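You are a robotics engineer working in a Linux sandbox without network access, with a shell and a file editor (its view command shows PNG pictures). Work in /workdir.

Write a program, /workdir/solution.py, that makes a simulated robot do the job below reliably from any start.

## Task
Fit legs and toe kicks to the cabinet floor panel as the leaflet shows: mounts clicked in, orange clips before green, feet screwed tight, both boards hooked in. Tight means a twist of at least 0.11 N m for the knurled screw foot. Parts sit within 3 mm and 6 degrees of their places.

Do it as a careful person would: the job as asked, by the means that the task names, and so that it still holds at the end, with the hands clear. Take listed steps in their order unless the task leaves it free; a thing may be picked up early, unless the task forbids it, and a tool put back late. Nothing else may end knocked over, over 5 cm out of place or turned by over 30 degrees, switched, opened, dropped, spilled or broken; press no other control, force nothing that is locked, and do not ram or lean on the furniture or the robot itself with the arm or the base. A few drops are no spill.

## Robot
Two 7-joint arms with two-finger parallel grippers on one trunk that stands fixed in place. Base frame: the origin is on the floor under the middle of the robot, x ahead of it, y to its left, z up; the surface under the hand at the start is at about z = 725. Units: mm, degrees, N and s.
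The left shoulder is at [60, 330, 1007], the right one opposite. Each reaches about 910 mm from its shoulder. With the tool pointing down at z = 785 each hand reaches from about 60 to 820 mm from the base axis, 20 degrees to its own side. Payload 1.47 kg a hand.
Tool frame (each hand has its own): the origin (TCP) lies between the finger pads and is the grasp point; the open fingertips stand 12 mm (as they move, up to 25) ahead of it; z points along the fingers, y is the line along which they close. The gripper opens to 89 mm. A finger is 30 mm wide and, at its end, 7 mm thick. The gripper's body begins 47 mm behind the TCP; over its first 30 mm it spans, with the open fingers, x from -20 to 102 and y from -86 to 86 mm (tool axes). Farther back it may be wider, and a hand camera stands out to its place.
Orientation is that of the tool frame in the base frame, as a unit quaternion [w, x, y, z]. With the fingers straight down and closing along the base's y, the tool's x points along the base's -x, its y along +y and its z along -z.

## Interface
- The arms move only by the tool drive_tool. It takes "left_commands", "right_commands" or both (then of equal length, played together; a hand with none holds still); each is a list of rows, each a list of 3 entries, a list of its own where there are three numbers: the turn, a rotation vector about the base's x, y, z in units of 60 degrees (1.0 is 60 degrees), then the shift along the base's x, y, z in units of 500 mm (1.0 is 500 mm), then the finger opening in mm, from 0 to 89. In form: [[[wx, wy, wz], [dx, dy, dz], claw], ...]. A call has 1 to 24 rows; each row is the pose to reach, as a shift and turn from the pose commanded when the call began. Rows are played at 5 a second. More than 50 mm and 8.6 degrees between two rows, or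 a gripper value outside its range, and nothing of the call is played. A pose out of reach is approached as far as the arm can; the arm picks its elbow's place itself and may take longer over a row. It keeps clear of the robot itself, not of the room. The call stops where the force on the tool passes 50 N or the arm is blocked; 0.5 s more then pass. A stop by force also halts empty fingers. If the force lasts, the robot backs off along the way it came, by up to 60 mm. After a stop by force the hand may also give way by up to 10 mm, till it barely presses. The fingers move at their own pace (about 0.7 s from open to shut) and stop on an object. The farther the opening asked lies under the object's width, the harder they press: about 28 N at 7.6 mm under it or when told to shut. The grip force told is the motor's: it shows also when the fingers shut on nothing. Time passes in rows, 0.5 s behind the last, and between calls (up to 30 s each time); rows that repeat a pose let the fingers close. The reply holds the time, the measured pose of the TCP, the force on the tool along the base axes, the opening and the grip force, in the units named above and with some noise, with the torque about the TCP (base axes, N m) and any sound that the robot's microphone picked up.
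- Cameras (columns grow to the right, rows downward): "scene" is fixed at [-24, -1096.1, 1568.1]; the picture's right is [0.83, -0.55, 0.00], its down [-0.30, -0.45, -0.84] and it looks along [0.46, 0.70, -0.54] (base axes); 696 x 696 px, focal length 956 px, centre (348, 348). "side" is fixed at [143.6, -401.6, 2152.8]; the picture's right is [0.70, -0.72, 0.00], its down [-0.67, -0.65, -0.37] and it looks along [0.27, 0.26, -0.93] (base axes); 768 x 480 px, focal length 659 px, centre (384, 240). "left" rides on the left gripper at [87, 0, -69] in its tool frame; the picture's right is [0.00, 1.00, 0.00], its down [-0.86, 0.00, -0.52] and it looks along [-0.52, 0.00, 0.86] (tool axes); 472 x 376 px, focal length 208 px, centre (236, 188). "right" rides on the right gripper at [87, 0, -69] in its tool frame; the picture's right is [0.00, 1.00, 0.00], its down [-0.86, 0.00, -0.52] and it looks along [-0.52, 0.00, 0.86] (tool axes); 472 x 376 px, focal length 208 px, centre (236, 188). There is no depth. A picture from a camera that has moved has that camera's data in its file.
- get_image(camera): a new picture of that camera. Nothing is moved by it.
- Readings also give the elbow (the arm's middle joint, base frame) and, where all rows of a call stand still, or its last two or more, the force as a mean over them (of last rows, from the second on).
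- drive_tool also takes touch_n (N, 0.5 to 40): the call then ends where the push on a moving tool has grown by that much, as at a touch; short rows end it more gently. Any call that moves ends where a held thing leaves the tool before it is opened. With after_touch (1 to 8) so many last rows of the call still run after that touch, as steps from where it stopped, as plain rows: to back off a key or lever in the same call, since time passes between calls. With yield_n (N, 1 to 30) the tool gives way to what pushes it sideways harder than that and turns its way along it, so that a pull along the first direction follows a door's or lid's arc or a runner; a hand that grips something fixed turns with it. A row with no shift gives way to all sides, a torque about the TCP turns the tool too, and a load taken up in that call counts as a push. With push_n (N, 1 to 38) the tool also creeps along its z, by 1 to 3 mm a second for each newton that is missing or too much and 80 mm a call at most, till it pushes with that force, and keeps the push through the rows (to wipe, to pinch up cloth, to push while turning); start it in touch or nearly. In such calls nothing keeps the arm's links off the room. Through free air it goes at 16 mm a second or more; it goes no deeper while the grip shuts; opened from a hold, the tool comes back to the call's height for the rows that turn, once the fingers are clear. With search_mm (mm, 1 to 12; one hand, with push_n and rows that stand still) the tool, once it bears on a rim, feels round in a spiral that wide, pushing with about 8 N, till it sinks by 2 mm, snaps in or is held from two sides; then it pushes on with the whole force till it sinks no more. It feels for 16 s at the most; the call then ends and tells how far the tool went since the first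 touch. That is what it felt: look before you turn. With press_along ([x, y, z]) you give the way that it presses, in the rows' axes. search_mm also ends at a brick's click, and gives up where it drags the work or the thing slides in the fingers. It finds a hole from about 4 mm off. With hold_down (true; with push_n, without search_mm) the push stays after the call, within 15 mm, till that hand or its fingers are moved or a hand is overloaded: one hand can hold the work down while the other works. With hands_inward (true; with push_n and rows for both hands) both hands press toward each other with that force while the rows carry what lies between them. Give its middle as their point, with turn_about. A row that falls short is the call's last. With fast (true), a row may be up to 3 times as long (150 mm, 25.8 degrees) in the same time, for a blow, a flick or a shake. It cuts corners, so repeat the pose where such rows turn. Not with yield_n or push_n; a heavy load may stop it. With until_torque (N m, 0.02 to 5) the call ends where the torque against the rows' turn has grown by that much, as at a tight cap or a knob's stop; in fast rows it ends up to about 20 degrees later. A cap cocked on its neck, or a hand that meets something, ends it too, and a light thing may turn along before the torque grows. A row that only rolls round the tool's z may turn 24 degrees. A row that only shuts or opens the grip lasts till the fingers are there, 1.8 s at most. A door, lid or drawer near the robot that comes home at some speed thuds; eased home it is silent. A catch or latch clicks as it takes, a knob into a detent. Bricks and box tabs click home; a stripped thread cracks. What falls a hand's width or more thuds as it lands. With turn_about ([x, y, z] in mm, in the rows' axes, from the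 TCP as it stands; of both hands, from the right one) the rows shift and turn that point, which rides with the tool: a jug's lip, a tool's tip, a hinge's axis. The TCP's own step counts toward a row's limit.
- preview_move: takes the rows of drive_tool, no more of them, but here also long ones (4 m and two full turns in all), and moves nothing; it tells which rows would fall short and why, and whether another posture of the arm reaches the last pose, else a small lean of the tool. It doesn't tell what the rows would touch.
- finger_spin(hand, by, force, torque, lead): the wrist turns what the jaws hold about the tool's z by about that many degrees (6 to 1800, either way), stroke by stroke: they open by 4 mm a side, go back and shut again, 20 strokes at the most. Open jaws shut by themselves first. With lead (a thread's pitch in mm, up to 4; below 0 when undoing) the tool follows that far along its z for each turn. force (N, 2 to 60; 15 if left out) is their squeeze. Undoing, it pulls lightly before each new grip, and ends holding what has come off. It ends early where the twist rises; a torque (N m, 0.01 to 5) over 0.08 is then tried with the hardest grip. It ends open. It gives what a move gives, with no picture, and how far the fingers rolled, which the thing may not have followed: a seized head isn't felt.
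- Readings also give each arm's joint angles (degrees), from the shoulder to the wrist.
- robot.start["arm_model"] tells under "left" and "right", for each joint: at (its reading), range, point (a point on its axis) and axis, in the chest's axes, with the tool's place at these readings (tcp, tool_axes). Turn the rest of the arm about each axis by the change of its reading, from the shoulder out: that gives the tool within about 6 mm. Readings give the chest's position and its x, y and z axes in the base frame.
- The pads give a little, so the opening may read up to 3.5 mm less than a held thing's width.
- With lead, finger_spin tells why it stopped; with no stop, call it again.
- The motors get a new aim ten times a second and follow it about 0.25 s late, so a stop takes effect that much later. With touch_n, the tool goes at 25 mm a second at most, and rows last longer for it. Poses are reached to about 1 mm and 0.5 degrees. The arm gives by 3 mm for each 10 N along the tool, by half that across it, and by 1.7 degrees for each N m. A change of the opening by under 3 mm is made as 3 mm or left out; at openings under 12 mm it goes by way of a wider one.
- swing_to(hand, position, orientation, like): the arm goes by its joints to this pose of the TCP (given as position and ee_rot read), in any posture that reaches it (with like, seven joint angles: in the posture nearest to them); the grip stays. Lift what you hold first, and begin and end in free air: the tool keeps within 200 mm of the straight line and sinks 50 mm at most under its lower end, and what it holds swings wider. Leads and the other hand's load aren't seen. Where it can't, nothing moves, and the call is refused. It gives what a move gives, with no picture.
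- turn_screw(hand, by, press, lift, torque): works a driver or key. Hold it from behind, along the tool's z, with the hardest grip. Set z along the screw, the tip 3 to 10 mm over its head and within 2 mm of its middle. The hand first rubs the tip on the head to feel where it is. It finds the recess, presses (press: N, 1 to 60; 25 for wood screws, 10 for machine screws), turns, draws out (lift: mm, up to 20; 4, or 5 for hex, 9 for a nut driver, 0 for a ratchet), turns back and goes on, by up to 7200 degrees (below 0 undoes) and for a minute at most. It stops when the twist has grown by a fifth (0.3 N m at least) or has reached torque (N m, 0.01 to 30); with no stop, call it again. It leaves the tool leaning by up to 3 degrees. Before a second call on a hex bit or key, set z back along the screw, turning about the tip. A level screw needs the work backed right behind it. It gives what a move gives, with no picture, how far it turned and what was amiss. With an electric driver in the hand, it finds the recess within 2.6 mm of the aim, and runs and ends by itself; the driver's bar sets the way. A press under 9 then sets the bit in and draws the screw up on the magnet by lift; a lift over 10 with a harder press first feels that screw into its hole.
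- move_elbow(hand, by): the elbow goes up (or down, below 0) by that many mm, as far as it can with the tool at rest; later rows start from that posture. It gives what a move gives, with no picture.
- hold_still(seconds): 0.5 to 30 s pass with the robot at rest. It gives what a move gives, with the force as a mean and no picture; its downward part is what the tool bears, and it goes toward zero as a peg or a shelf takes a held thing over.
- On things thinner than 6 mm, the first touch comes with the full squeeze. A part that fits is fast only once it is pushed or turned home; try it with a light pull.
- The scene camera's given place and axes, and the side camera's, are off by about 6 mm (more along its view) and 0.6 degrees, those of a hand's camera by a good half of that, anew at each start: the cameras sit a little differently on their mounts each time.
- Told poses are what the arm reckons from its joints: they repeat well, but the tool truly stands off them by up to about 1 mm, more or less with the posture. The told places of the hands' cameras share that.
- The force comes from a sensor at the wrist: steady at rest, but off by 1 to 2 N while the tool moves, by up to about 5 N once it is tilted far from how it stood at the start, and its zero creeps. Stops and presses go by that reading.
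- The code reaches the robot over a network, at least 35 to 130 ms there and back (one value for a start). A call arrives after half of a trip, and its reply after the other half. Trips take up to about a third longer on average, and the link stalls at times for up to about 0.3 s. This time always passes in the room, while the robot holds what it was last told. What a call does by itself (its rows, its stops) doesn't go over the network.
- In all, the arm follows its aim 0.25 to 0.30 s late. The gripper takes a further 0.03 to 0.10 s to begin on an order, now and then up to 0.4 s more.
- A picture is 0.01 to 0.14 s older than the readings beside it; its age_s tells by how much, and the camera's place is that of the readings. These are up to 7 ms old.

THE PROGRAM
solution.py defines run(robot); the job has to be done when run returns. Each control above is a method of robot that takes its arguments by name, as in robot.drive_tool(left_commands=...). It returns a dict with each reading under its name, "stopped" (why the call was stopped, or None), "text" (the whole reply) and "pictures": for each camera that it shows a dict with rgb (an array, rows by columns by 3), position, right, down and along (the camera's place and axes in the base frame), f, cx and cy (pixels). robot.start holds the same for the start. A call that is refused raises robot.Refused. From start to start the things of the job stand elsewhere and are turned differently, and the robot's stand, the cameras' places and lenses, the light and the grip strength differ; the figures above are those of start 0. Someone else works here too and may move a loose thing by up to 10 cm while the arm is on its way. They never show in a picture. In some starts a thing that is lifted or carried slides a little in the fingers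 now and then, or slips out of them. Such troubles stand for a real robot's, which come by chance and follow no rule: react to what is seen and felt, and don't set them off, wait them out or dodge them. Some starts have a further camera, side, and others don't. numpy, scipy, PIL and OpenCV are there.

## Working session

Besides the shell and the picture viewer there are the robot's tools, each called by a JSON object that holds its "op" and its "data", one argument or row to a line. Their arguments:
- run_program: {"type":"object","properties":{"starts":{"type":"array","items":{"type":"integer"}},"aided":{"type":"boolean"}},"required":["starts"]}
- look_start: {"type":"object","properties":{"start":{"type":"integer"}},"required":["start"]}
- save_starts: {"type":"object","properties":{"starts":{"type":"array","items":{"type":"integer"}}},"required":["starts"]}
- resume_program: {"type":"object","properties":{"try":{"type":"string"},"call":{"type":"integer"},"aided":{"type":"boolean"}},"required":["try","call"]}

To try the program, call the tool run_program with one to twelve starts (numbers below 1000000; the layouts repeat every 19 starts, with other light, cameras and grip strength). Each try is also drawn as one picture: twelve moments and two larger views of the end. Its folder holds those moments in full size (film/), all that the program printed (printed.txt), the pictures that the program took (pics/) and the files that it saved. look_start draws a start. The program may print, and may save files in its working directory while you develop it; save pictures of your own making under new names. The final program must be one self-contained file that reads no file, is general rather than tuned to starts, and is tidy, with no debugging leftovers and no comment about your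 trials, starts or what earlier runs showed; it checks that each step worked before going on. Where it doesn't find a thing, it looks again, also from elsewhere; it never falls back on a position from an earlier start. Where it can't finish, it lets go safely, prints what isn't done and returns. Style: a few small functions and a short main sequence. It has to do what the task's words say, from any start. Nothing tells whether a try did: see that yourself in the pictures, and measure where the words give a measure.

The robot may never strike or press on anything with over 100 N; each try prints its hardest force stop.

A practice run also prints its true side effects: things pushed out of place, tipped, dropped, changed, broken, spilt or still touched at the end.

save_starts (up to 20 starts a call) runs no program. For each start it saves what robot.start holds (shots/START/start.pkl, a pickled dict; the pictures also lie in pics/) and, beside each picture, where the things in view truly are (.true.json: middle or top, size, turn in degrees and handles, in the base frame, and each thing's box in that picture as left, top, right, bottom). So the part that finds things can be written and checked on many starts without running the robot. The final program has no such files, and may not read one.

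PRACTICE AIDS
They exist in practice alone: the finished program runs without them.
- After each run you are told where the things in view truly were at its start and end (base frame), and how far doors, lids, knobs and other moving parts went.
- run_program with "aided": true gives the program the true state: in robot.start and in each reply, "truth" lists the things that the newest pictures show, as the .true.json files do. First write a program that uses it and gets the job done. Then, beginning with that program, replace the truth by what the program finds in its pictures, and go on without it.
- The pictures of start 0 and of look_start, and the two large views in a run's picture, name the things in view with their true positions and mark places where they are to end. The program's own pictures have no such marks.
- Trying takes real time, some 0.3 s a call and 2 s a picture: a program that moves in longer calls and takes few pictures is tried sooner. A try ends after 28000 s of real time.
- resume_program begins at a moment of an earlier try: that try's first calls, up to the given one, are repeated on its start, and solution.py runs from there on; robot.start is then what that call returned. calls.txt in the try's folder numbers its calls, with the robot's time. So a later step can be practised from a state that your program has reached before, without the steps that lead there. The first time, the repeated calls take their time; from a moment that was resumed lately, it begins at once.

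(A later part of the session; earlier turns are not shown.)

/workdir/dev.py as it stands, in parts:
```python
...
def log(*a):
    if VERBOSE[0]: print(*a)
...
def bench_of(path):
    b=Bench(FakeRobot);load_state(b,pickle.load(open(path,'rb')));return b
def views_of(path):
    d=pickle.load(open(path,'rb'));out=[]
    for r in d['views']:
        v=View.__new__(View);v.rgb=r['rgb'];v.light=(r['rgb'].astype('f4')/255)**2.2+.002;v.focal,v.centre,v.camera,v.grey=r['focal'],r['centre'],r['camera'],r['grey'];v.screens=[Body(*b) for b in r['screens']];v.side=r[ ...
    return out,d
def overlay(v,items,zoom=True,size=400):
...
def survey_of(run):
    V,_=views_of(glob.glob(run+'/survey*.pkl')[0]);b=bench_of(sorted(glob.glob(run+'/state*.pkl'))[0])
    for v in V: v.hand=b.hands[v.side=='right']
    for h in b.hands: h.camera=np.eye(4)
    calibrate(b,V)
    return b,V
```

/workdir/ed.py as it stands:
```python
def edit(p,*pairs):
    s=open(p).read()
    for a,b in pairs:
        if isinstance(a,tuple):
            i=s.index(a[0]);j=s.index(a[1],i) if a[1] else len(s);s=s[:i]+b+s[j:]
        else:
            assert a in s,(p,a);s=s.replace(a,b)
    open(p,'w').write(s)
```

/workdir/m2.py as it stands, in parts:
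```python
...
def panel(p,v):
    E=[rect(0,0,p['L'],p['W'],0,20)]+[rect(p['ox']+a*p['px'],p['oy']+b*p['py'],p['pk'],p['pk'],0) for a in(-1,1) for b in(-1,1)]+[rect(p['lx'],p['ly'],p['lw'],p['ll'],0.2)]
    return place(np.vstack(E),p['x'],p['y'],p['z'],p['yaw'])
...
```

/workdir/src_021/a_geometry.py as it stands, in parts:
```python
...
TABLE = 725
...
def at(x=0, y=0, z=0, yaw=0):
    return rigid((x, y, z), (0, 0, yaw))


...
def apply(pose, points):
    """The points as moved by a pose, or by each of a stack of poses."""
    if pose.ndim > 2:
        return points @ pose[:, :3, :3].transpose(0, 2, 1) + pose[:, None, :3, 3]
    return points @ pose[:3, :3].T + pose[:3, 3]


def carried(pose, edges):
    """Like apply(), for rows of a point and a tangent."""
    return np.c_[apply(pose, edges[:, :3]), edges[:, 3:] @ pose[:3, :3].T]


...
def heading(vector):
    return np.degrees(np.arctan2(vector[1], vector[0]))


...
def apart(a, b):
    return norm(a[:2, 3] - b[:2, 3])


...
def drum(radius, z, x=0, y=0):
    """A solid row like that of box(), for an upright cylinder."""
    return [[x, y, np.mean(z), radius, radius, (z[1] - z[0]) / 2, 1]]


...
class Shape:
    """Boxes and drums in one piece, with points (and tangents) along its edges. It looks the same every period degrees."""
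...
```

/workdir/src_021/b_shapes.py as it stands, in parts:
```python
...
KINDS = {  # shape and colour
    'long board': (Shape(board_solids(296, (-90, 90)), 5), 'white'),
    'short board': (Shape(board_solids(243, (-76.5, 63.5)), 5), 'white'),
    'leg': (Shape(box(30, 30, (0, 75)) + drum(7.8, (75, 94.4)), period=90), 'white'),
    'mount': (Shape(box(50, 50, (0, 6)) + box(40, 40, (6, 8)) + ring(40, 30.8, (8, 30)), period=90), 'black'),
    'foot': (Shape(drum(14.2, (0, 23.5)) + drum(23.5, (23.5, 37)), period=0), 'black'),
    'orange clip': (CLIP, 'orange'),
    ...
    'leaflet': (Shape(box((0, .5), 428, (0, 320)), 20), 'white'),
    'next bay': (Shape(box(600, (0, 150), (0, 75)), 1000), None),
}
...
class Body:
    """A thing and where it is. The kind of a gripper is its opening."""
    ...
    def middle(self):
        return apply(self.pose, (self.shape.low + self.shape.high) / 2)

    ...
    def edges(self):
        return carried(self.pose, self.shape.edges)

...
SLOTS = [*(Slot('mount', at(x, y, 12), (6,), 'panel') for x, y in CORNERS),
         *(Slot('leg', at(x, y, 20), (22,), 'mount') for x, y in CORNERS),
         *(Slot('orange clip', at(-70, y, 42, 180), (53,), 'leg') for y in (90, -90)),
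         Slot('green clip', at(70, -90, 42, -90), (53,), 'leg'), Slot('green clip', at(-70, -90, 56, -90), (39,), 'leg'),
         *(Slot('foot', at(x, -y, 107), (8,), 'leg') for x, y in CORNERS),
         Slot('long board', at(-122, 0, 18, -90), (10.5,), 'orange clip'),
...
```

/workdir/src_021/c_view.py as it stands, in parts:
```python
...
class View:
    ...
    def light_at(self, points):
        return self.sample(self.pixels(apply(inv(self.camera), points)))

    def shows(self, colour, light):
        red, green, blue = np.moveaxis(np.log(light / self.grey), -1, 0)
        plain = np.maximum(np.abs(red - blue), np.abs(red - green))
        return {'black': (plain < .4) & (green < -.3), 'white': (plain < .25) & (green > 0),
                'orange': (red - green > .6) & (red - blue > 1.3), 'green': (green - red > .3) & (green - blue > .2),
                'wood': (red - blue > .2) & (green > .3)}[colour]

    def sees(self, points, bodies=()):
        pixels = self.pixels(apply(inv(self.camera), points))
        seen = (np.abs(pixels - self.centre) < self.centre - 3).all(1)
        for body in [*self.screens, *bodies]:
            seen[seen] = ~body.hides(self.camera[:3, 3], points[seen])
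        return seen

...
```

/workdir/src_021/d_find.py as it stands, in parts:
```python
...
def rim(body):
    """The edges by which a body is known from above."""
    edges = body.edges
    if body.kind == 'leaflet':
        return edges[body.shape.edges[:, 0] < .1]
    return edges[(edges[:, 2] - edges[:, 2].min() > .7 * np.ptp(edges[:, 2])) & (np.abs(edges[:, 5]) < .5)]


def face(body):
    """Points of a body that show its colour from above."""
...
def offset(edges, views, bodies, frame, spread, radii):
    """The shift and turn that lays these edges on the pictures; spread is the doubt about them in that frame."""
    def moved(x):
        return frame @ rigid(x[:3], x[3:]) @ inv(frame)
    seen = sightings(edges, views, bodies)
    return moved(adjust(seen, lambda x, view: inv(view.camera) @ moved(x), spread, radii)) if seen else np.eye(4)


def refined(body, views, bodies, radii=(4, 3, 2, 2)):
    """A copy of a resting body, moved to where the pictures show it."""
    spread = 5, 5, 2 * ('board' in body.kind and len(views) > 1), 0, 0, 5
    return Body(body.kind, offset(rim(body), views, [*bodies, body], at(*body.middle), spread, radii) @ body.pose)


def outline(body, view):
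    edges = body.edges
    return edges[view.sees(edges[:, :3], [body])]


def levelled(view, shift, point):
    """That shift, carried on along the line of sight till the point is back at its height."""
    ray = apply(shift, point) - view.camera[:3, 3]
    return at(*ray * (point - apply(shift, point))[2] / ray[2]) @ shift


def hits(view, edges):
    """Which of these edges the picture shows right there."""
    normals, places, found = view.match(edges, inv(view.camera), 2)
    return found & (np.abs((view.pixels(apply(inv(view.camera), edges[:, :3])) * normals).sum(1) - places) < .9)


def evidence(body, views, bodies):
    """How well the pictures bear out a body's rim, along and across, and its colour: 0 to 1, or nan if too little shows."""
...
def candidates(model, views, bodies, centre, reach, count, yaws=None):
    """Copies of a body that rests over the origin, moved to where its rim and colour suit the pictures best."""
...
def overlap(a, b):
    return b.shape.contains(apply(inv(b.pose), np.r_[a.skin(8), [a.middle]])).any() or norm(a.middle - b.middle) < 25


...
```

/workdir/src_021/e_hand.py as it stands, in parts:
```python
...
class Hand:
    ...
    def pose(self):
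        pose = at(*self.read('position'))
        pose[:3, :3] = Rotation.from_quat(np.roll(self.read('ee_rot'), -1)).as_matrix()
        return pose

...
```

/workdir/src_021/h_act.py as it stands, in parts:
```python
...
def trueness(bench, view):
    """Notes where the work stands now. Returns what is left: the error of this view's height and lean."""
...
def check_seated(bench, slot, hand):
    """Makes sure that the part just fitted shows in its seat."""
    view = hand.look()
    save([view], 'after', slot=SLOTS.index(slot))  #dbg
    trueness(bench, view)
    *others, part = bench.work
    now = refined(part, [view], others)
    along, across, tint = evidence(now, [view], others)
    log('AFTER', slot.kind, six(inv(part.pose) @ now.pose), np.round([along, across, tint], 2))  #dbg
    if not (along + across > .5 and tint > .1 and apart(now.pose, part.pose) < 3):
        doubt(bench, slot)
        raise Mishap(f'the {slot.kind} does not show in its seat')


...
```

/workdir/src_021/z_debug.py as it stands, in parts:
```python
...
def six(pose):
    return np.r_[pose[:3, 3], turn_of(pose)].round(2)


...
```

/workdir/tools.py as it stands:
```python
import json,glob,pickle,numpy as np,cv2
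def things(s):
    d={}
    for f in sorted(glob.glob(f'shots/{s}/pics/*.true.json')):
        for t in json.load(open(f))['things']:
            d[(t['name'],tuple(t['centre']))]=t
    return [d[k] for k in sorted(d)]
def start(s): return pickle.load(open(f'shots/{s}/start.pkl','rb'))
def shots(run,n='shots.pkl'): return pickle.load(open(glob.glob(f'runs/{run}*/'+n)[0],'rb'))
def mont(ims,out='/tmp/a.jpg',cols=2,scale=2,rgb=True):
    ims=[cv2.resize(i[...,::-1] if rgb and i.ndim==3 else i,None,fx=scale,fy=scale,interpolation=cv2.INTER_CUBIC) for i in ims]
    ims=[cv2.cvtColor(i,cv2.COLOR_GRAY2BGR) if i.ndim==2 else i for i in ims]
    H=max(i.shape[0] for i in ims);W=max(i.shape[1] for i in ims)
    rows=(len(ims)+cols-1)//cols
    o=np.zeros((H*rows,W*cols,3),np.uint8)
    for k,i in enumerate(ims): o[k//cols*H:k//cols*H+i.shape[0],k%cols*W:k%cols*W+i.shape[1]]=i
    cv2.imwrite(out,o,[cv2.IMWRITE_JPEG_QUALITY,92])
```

View /tmp/a.jpg

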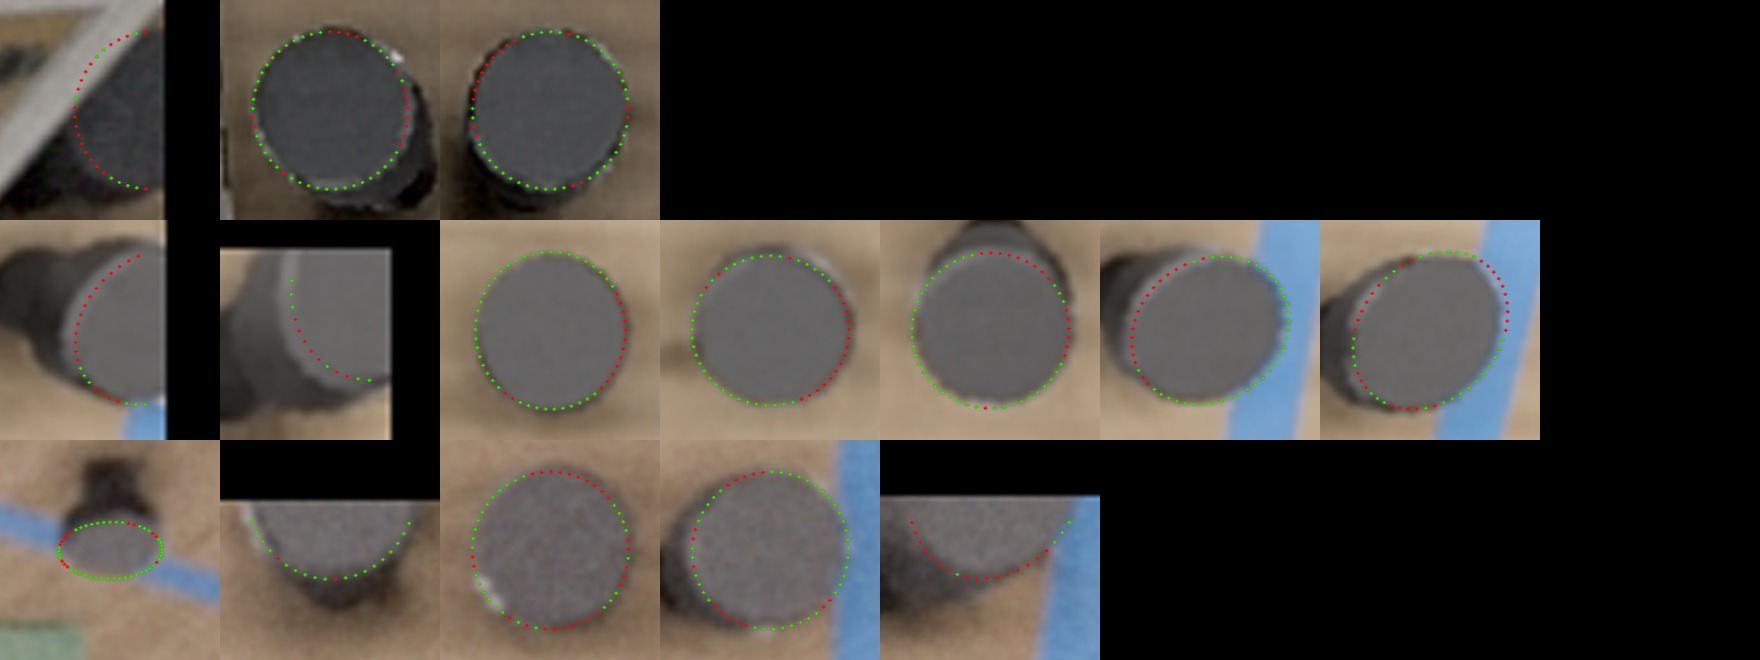

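```bash
cd /workdir && cat > s4.py <<'E'
from dev import *
data=[]
for run in sorted(glob.glob('runs/02[01]_start*'))[::2]:
    b,V=survey_of(run);data.append(([x for x in b.loose if x.kind=='foot'],[x for x in b.loose if 'board' in x.kind],V))
for h in (34,35,36,37,38):
  for r in (23,23.5,24,24.5):
    KINDS['foot']=(Shape(drum(14.2,(0,23.5))+drum(r,(23.5,h)),period=0),'black')
    s=[evidence(refined(f,V,B),V,B)[:2].min() for F,B,V in data for f in F]
    print(h,r,np.percentile(s,[0,10,50]).round(2))
E
python3 s4.py; grep -h " o 4[4-9]" runs/021_start95/log.txt | awk '{for(i=1;i<=NF;i++) if($i=="o") print $(i+1)}' | sort | uniq -c
```

```text
34 23 [0.4  0.44 0.53]
34 23.5 [0.46 0.52 0.62]
34 24 [0.56 0.63 0.72]
34 24.5 [0.6  0.69 0.76]
35 23 [0.42 0.49 0.57]
35 23.5 [0.5  0.58 0.67]
35 24 [0.64 0.69 0.74]
35 24.5 [0.63 0.72 0.77]
36 23 [0.47 0.5  0.58]
36 23.5 [0.47 0.62 0.69]
36 24 [0.59 0.65 0.74]
36 24.5 [0.54 0.66 0.75]
37 23 [0.46 0.52 0.64]
37 23.5 [0.47 0.58 0.68]
37 24 [0.45 0.59 0.69]
37 24.5 [0.49 0.58 0.67]
38 23 [0.52 0.54 0.64]
38 23.5 [0.49 0.56 0.64]
38 24 [0.47 0.52 0.63]
38 24.5 [0.5  0.53 0.62]
     40 48.3
     38 48.7
     78 49.1
```

```bash
cd /workdir && grep -h PECK runs/02[01]*/log.txt | awk '{k=$4; if($5=="clip"||$5=="board"){k=$4"_"$5; a=$6; r=$7} else {a=$5; r=$6}; if(r=="IN") print k, a}' | sort | uniq -c; python3 - <<'E'
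import json,glob
f=sorted(glob.glob('/workdir/shots/*/pics/*.true.json'))[:40]
seen=set()
for g in f:
    d=json.load(open(g))
    for t in (d if isinstance(d,list) else d.get('things',[])):
        if 'foot' in str(t.get('name')) and len(seen)<2: seen.add(str(t));print(t)
E
cat > s5.py <<'E'
from dev import *
ims=[]
fs=[f for f in sorted(glob.glob('runs/021_start*/hold*.pkl')) if pickle.load(open(f,'rb'))['part'][0]=='foot']
for f in fs[::5][:8]:
    V,d=views_of(f);v=V[0];b=Body(*d['part']);e=outline(b,v)
    ims.append(overlay(v,[(e,(255,0,0)),(e[hits(v,e)],(0,255,0))],size=420))
mont(ims,cols=4,scale=1)
E
python3 s5.py
```

```text
     66 foot 0
     33 green_clip 0
      1 green_clip 2
     54 leg 0
     12 leg 1
      2 leg 2
      2 leg 3
      1 leg 4
      1 leg 5
      1 leg 9
     15 long_board 0
      1 long_board 1
     70 mount 0
      5 mount 1
      1 mount 2
     34 orange_clip 0
     16 short_board 0
{'name': 'knurled screw foot', 'centre': [434.0, -451.0, 743.0], 'size': [49.0, 49.0, 37.0], 'yaw': -24.0, 'tilt': 0, 'foot_top_z': [725.0, 762.0]}
{'name': 'knurled screw foot', 'centre': [560.0, -500.0, 743.0], 'size': [49.0, 49.0, 37.0], 'yaw': 175.0, 'tilt': 0, 'foot_top_z': [725.0, 762.0]}
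```

View /tmp/a.jpg

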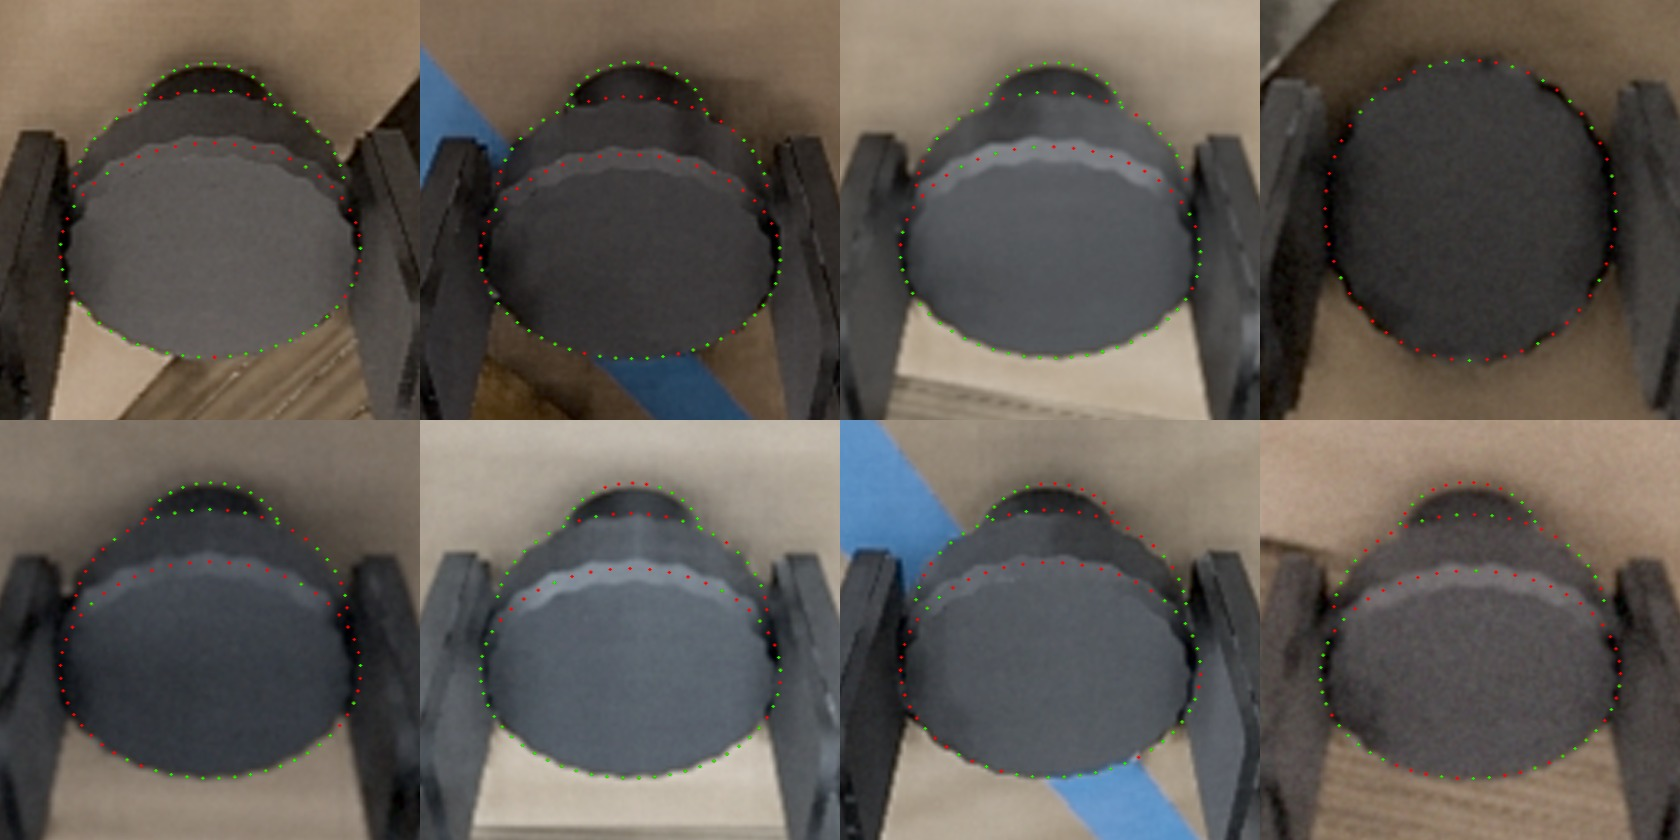

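```bash
cd /workdir && cat > s6.py <<'E'
from dev import *
H=[views_of(f) for f in sorted(glob.glob('runs/02[01]_start*/hold*.pkl')) if pickle.load(open(f,'rb'))['part'][0]=='foot'][::2]
A=[]
for f in sorted(glob.glob('runs/02[01]_start*/after*.pkl')):
    V,d=views_of(f)
    if SLOTS[d['slot']].kind=='foot':
        st=f.replace('after','state')
        try: A.append((V[0],bench_of(st),f))
        except FileNotFoundError: pass
print(len(H),len(A))
base=None
for r,lo,h,r2 in [(23.5,23.5,37,14.2),(24,23.5,35.5,14.2),(24,24.5,35.5,14),(24,25,35.5,14),(24,25,35,14),(24.2,25,35.3,14),(24.2,24,35.3,14),(24,24.5,36,14),(24,26,35.5,14)]:
    KINDS['foot']=(Shape(drum(r2,(0,lo))+drum(r,(lo,h)),period=0),'black')
    sc=[];ps=[]
    for V,d in H:
        view=V[0];part=Body(*d['part']);fr=at(*apply(d['pose'],np.array([0,0,12])),heading(d['pose'][:3,1])-90)
        shifts=[offset(part.edges,[view],[part],fr,(2,1,1,.2,.3,.3),radii) for radii in ((3,2,2),(7,4,3,2,2))];e=outline(part,view)
        sh=max(shifts,key=lambda s:hits(view,carried(s,e)).sum());sc.append(hits(view,carried(sh,e)).mean())
        ps.append(six(inv(fr)@levelled(view,sh,rim(part)[:,:3].mean(0))@fr)[:2])
    af=[];da=[]
    for v,b,f in A:
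        *o,p=b.work;now=refined(p,[v],o);af.append(evidence(now,[v],o)[:2].sum());da.append(apart(now.pose,p.pose))
    print((r,lo,h,r2),'hold',np.percentile(sc,[0,10,50]).round(2),'xy',np.mean(ps,0).round(2),np.std(ps,0).round(2),'after',np.percentile(af,[0,10,50]).round(2),np.percentile(da,[50,100]).round(2))
E
python3 s6.py
```

```text
34 66
(23.5, 23.5, 37, 14.2) hold [0.57 0.61 0.67] xy [0.35 0.14] [0.48 0.32] after [0.64 0.9  1.07] [1.25 2.6 ]
(24, 23.5, 35.5, 14.2) hold [0.71 0.75 0.8 ] xy [1.18 0.14] [0.58 0.4 ] after [0.7  1.25 1.43] [0.65 1.52]
(24, 24.5, 35.5, 14) hold [0.7  0.8  0.87] xy [1.06 0.14] [0.58 0.38] after [0.7  1.25 1.43] [0.65 1.52]
(24, 25, 35.5, 14) hold [0.71 0.77 0.86] xy [0.92 0.14] [0.54 0.38] after [0.67 1.23 1.46] [0.87 1.77]
(24, 25, 35, 14) hold [0.66 0.74 0.82] xy [1.26 0.12] [0.58 0.34] after [0.57 1.   1.25] [0.75 1.64]
(24.2, 25, 35.3, 14) hold [0.74 0.77 0.83] xy [1.08 0.14] [0.55 0.38] after [0.74 1.45 1.57] [0.63 1.51]
(24.2, 24, 35.3, 14) hold [0.75 0.77 0.84] xy [1.29 0.14] [0.6  0.39] after [0.84 1.43 1.56] [0.52 1.37]
(24, 24.5, 36, 14) hold [0.76 0.79 0.86] xy [0.66 0.15] [0.52 0.39] after [0.84 1.35 1.53] [0.94 1.85]
(24, 26, 35.5, 14) hold [0.66 0.69 0.75] xy [0.86 0.13] [0.54 0.36] after [0.64 1.13 1.35] [0.95 1.89]
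```

```bash
cd /workdir && cat > s7.py <<'E'
from dev import *
import collections
vals=collections.defaultdict(list)
for f in sorted(glob.glob('runs/0[12]*_start*/after*.pkl')):
    if int(f[5:8])<19: continue
    V,d=views_of(f);v=V[0];slot=SLOTS[d['slot']]
    sts=sorted(glob.glob(f[:f.rindex('/')]+'/state*.pkl'));st=[s for s in sts if s[-8:-4]<=f[-8:-4]][-1]
    b=bench_of(st);b.filled={s:b.filled.get(s,s.seat) for s in SLOTS[:d['slot']+1]}
    try: trueness(b,v)
    except Mishap: print('moved',f);continue
    *o,p=b.work;now=refined(p,[v],o);pts=face(now);s=v.sees(pts,o)
    r,g,bl=np.log(v.light_at(pts[None])[0,s]/v.grey).T
    vals[slot.kind].append((np.median(np.maximum(abs(r-bl),abs(r-g))),np.median(g),*evidence(now,[v],o),f))
for k,v in vals.items():
    a=np.array([x[:5] for x in v]);print(k,len(v));print(np.nanpercentile(a,[0,5,50,95,100],axis=0).round(2))
E
python3 s7.py
```

```text
mount 100
[[ 0.06 -1.98  0.47  0.61  0.56]
 [ 0.06 -1.76  0.53  0.69  1.12]
 [ 0.16 -1.35  0.75  0.92  1.66]
 [ 0.37 -0.82  0.94  0.94  1.73]
 [ 0.48 -0.49  0.94  0.94  1.78]]
leg 90
[[ 0.02 -0.48  0.33  0.44  0.  ]
 [ 0.06 -0.32  0.58  0.62  0.23]
 [ 0.11  0.12  0.75  0.79  1.  ]
 [ 0.26  1.43  0.87  0.89  1.72]
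 [ 0.67  1.79  0.91  0.91  1.95]]
orange clip 42
[[ 1.8  -0.66  0.47  0.59  1.33]
 [ 1.82 -0.6   0.49  0.71  1.36]
 [ 2.45 -0.34  0.74  0.84  1.62]
 [ 3.45 -0.1   0.91  0.91  1.78]
 [ 3.97  0.04  0.92  0.94  1.89]]
green clip 42
[[ 0.57 -0.56  0.51  0.62  0.74]
 [ 0.65 -0.32  0.55  0.7   0.9 ]
 [ 0.86  0.01  0.86  0.85  1.45]
 [ 1.14  0.42  0.94  0.93  1.67]
 [ 1.19  0.48  0.95  0.94  1.75]]
foot 70
[[ 0.04 -1.78  0.3   0.31  0.19]
 [ 0.05 -1.68  0.38  0.36  0.68]
 [ 0.16 -1.46  0.53  0.52  1.61]
 [ 0.42 -1.07  0.73  0.69  1.81]
 [ 1.03 -0.25  0.8   0.76  1.88]]
long board 16
[[0.01 1.64 0.96 0.41 1.65]
 [0.02 1.73 0.96 0.46 1.66]
 [0.07 2.01 0.97 0.66 1.95]
 [0.14 2.4  0.97 0.75 1.98]
 [0.19 2.45 0.97 0.8  1.99]]
short board 16
[[0.02 1.   0.94 0.4  1.69]
 [0.02 1.04 0.95 0.45 1.74]
 [0.07 1.3  0.96 0.6  1.95]
 [0.16 1.59 0.97 0.8  1.99]
 [0.24 1.64 0.97 0.8  1.99]]
```

```bash
cd /workdir && python3 - <<'E'
from ed import edit
edit('src/b_shapes.py',("Shape(drum(14.2, (0, 23.5)) + drum(23.5, (23.5, 37)), period=0)","Shape(drum(14, (0, 24.5)) + drum(24.2, (24.5, 36)), period=0)"))
E
cat > s8.py <<'E'
from dev import *
import collections
vals=collections.defaultdict(list)
for f in sorted(glob.glob('runs/0[12]*_start*/after*.pkl')):
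    if int(f[5:8])<19: continue
    V,d=views_of(f);v=V[0];slot=SLOTS[d['slot']]
    sts=sorted(glob.glob(f[:f.rindex('/')]+'/state*.pkl'));st=[s for s in sts if s[-8:-4]<=f[-8:-4]][-1]
    b=bench_of(st);b.filled={s:b.filled.get(s,s.seat) for s in SLOTS[:d['slot']+1]}
    trueness(b,v)
    *o,p=b.work;now=refined(p,[v],o);e=evidence(now,[v],o)
    vals['present',slot.kind].append((e[0]+e[1],e[2],apart(now.pose,p.pose),f))
    for s in SLOTS[d['slot']+1:]:
        if 'board' not in s.kind and (apart(s.seat,slot.seat)<1 and (s.host==slot.kind or 'clip' in slot.kind) or s.kind==slot.kind=='mount'):
            p=Body(s.kind,b.panel.pose@s.seat);now=refined(p,[v],b.work);e=evidence(now,[v],b.work)
            vals['absent',s.kind].append((e[0]+e[1],e[2],apart(now.pose,p.pose),f))
for k,v in sorted(vals.items(),key=lambda kv:kv[0][::-1]):
    a=np.array([x[:3] for x in v]);print(k,len(v),'nan',np.isnan(a[:,0]).sum(),*np.nanpercentile(a,[0,5,50,95,100],axis=0).round(2).T)
print(sorted(vals['present','foot'])[:3],sorted(vals['present','leg'])[:3])
E
python3 s8.py
```

```text
('absent', 'foot') 174 nan 18 [0.22 0.35 0.58 0.91 1.27] [0.   0.   0.13 0.76 1.24] [0.   0.   0.95 2.12 3.04]
('present', 'foot') 70 nan 0 [0.7  1.43 1.6  1.7  1.73] [0.2  0.68 1.49 1.65 1.71] [0.18 0.32 0.88 1.72 1.9 ]
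('absent', 'green clip') 67 nan 0 [0.47 0.57 0.81 1.11 1.2 ] [0. 0. 0. 0. 0.] [0.18 0.41 1.41 3.13 3.25]
('present', 'green clip') 42 nan 0 [1.33 1.45 1.69 1.82 1.86] [0.74 0.9  1.45 1.67 1.75] [0.25 0.4  0.66 1.34 1.41]
('absent', 'leg') 100 nan 15 [0.1  0.3  0.51 0.98 1.21] [0.   0.   0.   0.29 0.78] [0.   0.   1.43 3.26 6.97]
('present', 'leg') 90 nan 0 [0.78 1.27 1.51 1.71 1.82] [0.   0.23 1.   1.72 1.95] [0.02 0.15 0.38 0.94 1.09]
('present', 'long board') 16 nan 0 [1.21 1.34 1.62 1.72 1.77] [1.65 1.66 1.95 1.98 1.99] [0.14 0.14 1.   2.23 2.41]
('absent', 'mount') 153 nan 25 [0.12 0.24 0.56 1.73 1.86] [0.   0.   0.   1.65 1.73] [ 0.    0.    2.71  9.26 10.22]
('present', 'mount') 100 nan 0 [1.24 1.41 1.63 1.76 1.82] [0.56 1.12 1.66 1.73 1.78] [0.01 0.09 0.28 0.66 1.07]
('absent', 'orange clip') 44 nan 3 [0.62 0.64 1.07 1.39 1.45] [0.   0.   0.   0.06 0.09] [0.   0.05 1.34 2.67 4.57]
('present', 'orange clip') 42 nan 0 [1.24 1.35 1.55 1.82 1.85] [1.33 1.36 1.62 1.78 1.89] [0.06 0.2  0.73 1.59 1.64]
('present', 'short board') 16 nan 0 [1.36 1.41 1.56 1.76 1.77] [1.69 1.74 1.95 1.99 1.99] [0.13 0.19 1.27 2.3  2.41]
[(0.7018909899888766, 0.19631901840490798, 1.2326846447451734, 'runs/020_start86/after0764.pkl'), (1.3670745272525027, 0.6625766871165644, 0.6965314310044387, 'runs/021_start93/after0673.pkl'), (1.4271412680756397, 0.7116564417177914, 0.30771586793637573, 'runs/021_start93/after0766.pkl')] [(0.7777777777777777, 0.0, 0.9603237467909894, 'runs/020_start89/after0492.pkl'), (1.0473484848484849, 0.21621621621621623, 0.9401069137113348, 'runs/021_start99/after0309.pkl'), (1.1851851851851851, 0.10810810810810811, 0.7800633195399589, 'runs/021_start103/after0310.pkl')]
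```

```bash
cd /workdir && cat > s9.py <<'E'
from dev import *
ims=[]
for f in ['runs/020_start86/after0764.pkl','runs/020_start89/after0492.pkl','runs/021_start99/after0309.pkl','runs/021_start103/after0310.pkl']:
    V,d=views_of(f);v=V[0];slot=SLOTS[d['slot']]
    sts=sorted(glob.glob(f[:f.rindex('/')]+'/state*.pkl'));st=[s for s in sts if s[-8:-4]<=f[-8:-4]][-1]
    b=bench_of(st);b.filled={s:b.filled.get(s,s.seat) for s in SLOTS[:d['slot']+1]}
    trueness(b,v)
    *o,p=b.work;now=refined(p,[v],o);e=rim(now);s=v.sees(e[:,:3],[*o,now]);e=e[s]
    ims.append(overlay(v,[(p.edges[::9],(0,0,255)),(e,(255,0,0)),(e[hits(v,e)],(0,255,0))],size=420))
mont(ims,cols=4,scale=1)
E
python3 s9.py
```

```text
(no output)
```

View /tmp/a.jpg

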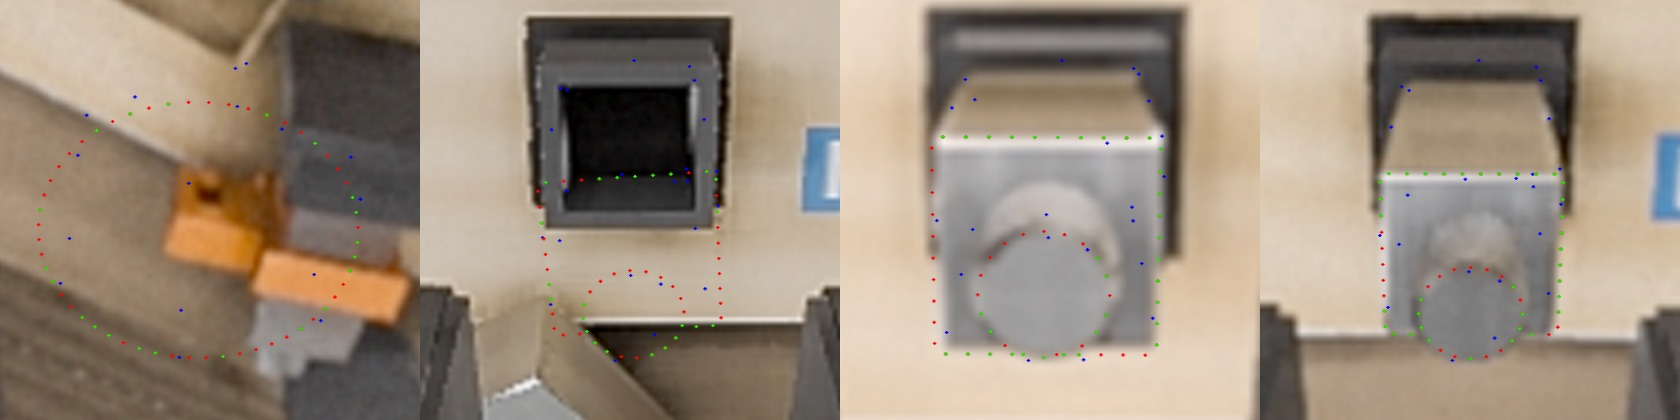

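```bash
cd /workdir && python3 - <<'E'
from ed import edit
edit('src/c_view.py',("'white': (plain < .25) & (green > 0)","'white': (plain < .25) & (green > -.5)"))
edit('src/h_act.py',("along + across > .5 and","along + across > .9 and"))
E
python3 s8.py | grep -i "leg\|foot" | head -4
cat > s10.py <<'E'
from dev import *
import collections
tr=collections.defaultdict(list);fa=collections.defaultdict(list)
for run in sorted(glob.glob(sys.argv[1])):
    b,V=survey_of(run);truth=b.loose;fx=b.fixtures
    centre = b.panel.pose[:2, 3] + [50, -20]
    for kind in sys.argv[2:]:
        kind=kind.replace('_',' ');own=[t for t in truth if t.kind==kind]
        bodies=[b.panel,*[t for t in truth if list(KINDS).index(t.kind)<list(KINDS).index(kind)],*[f for f in fx if f.kind=='next bay']]
        model=Body(kind,at(z=TABLE))
        T=[refined(x,V,bodies) for x in candidates(model,V,bodies,centre,(290,530),len(own)+4)];S=np.nan_to_num([evidence(x,V,bodies).min() for x in T])
        for t in own: tr[kind].append((round(max([s for x,s in zip(T,S) if norm(x.middle-t.middle)<6]+[0]),2),run[5:]))
        fa[kind].append(max([(round(s,2),run[5:],*x.middle[:2].round()) for x,s in zip(T,S) if not any(overlap(x,o) for o in own+bodies)]+[(0,)]))
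for k in tr: print(k,'true',sorted(tr[k])[:4],'\n   false',sorted(fa[k])[::-1][:4])
E
(python3 s10.py 'runs/02[01]_start*' leg foot mount > /tmp/o1 &  python3 s10.py 'runs/02[01]_start*' long_board short_board > /tmp/o2; wait); cat /tmp/o1 /tmp/o2
```

```text
('absent', 'foot') 174 nan 18 [0.22 0.35 0.58 0.91 1.27] [0.   0.   0.13 0.76 1.24] [0.   0.   0.95 2.12 3.04]
('present', 'foot') 70 nan 0 [0.7  1.43 1.6  1.7  1.73] [0.2  0.68 1.49 1.65 1.71] [0.18 0.32 0.88 1.72 1.9 ]
('absent', 'leg') 100 nan 15 [0.1  0.3  0.51 0.98 1.21] [0.   0.   0.   0.29 0.78] [0.   0.   1.43 3.26 6.97]
('present', 'leg') 90 nan 0 [0.78 1.27 1.51 1.71 1.82] [0.   0.65 1.46 1.85 1.97] [0.02 0.15 0.38 0.94 1.09]
leg true [(0.73, '021_start99'), (0.74, '021_start103'), (0.75, '021_start98'), (0.77, '020_start92')] 
   false [(0.37, '021_start100', 926.0, -519.0), (0.34, '021_start94', 911.0, 66.0), (0.31, '021_start98', 898.0, -25.0), (0.3, '021_start95', 849.0, -53.0)]
foot true [(0.56, '021_start98'), (0.57, '021_start95'), (0.61, '021_start96'), (0.63, '021_start101')] 
   false [(0.42, '021_start100', 452.0, 198.0), (0.14, '021_start95', 666.0, -512.0), (0.04, '021_start98', 519.0, -601.0), (0.03, '020_start88', 575.0, -545.0)]
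mount true [(0.72, '021_start99'), (0.76, '021_start99'), (0.77, '020_start87'), (0.77, '021_start99')] 
   false [(0.43, '021_start98', 779.0, -493.0), (0.42, '021_start95', 435.0, -449.0), (0.41, '020_start89', 468.0, -267.0), (0.4, '021_start100', 456.0, -310.0)]
long board true [(0.72, '020_start88'), (0.75, '020_start90'), (0.75, '020_start91'), (0.77, '021_start97')] 
   false [(0.61, '021_start96', 583.0, -512.0), (0.59, '020_start90', 572.0, -474.0), (0.56, '020_start87', 590.0, -446.0), (0.54, '021_start100', 567.0, -488.0)]
short board true [(0.63, '020_start92'), (0.66, '021_start99'), (0.71, '021_start100'), (0.72, '020_start86')] 
   false [(0,), (0,), (0,), (0,)]
```

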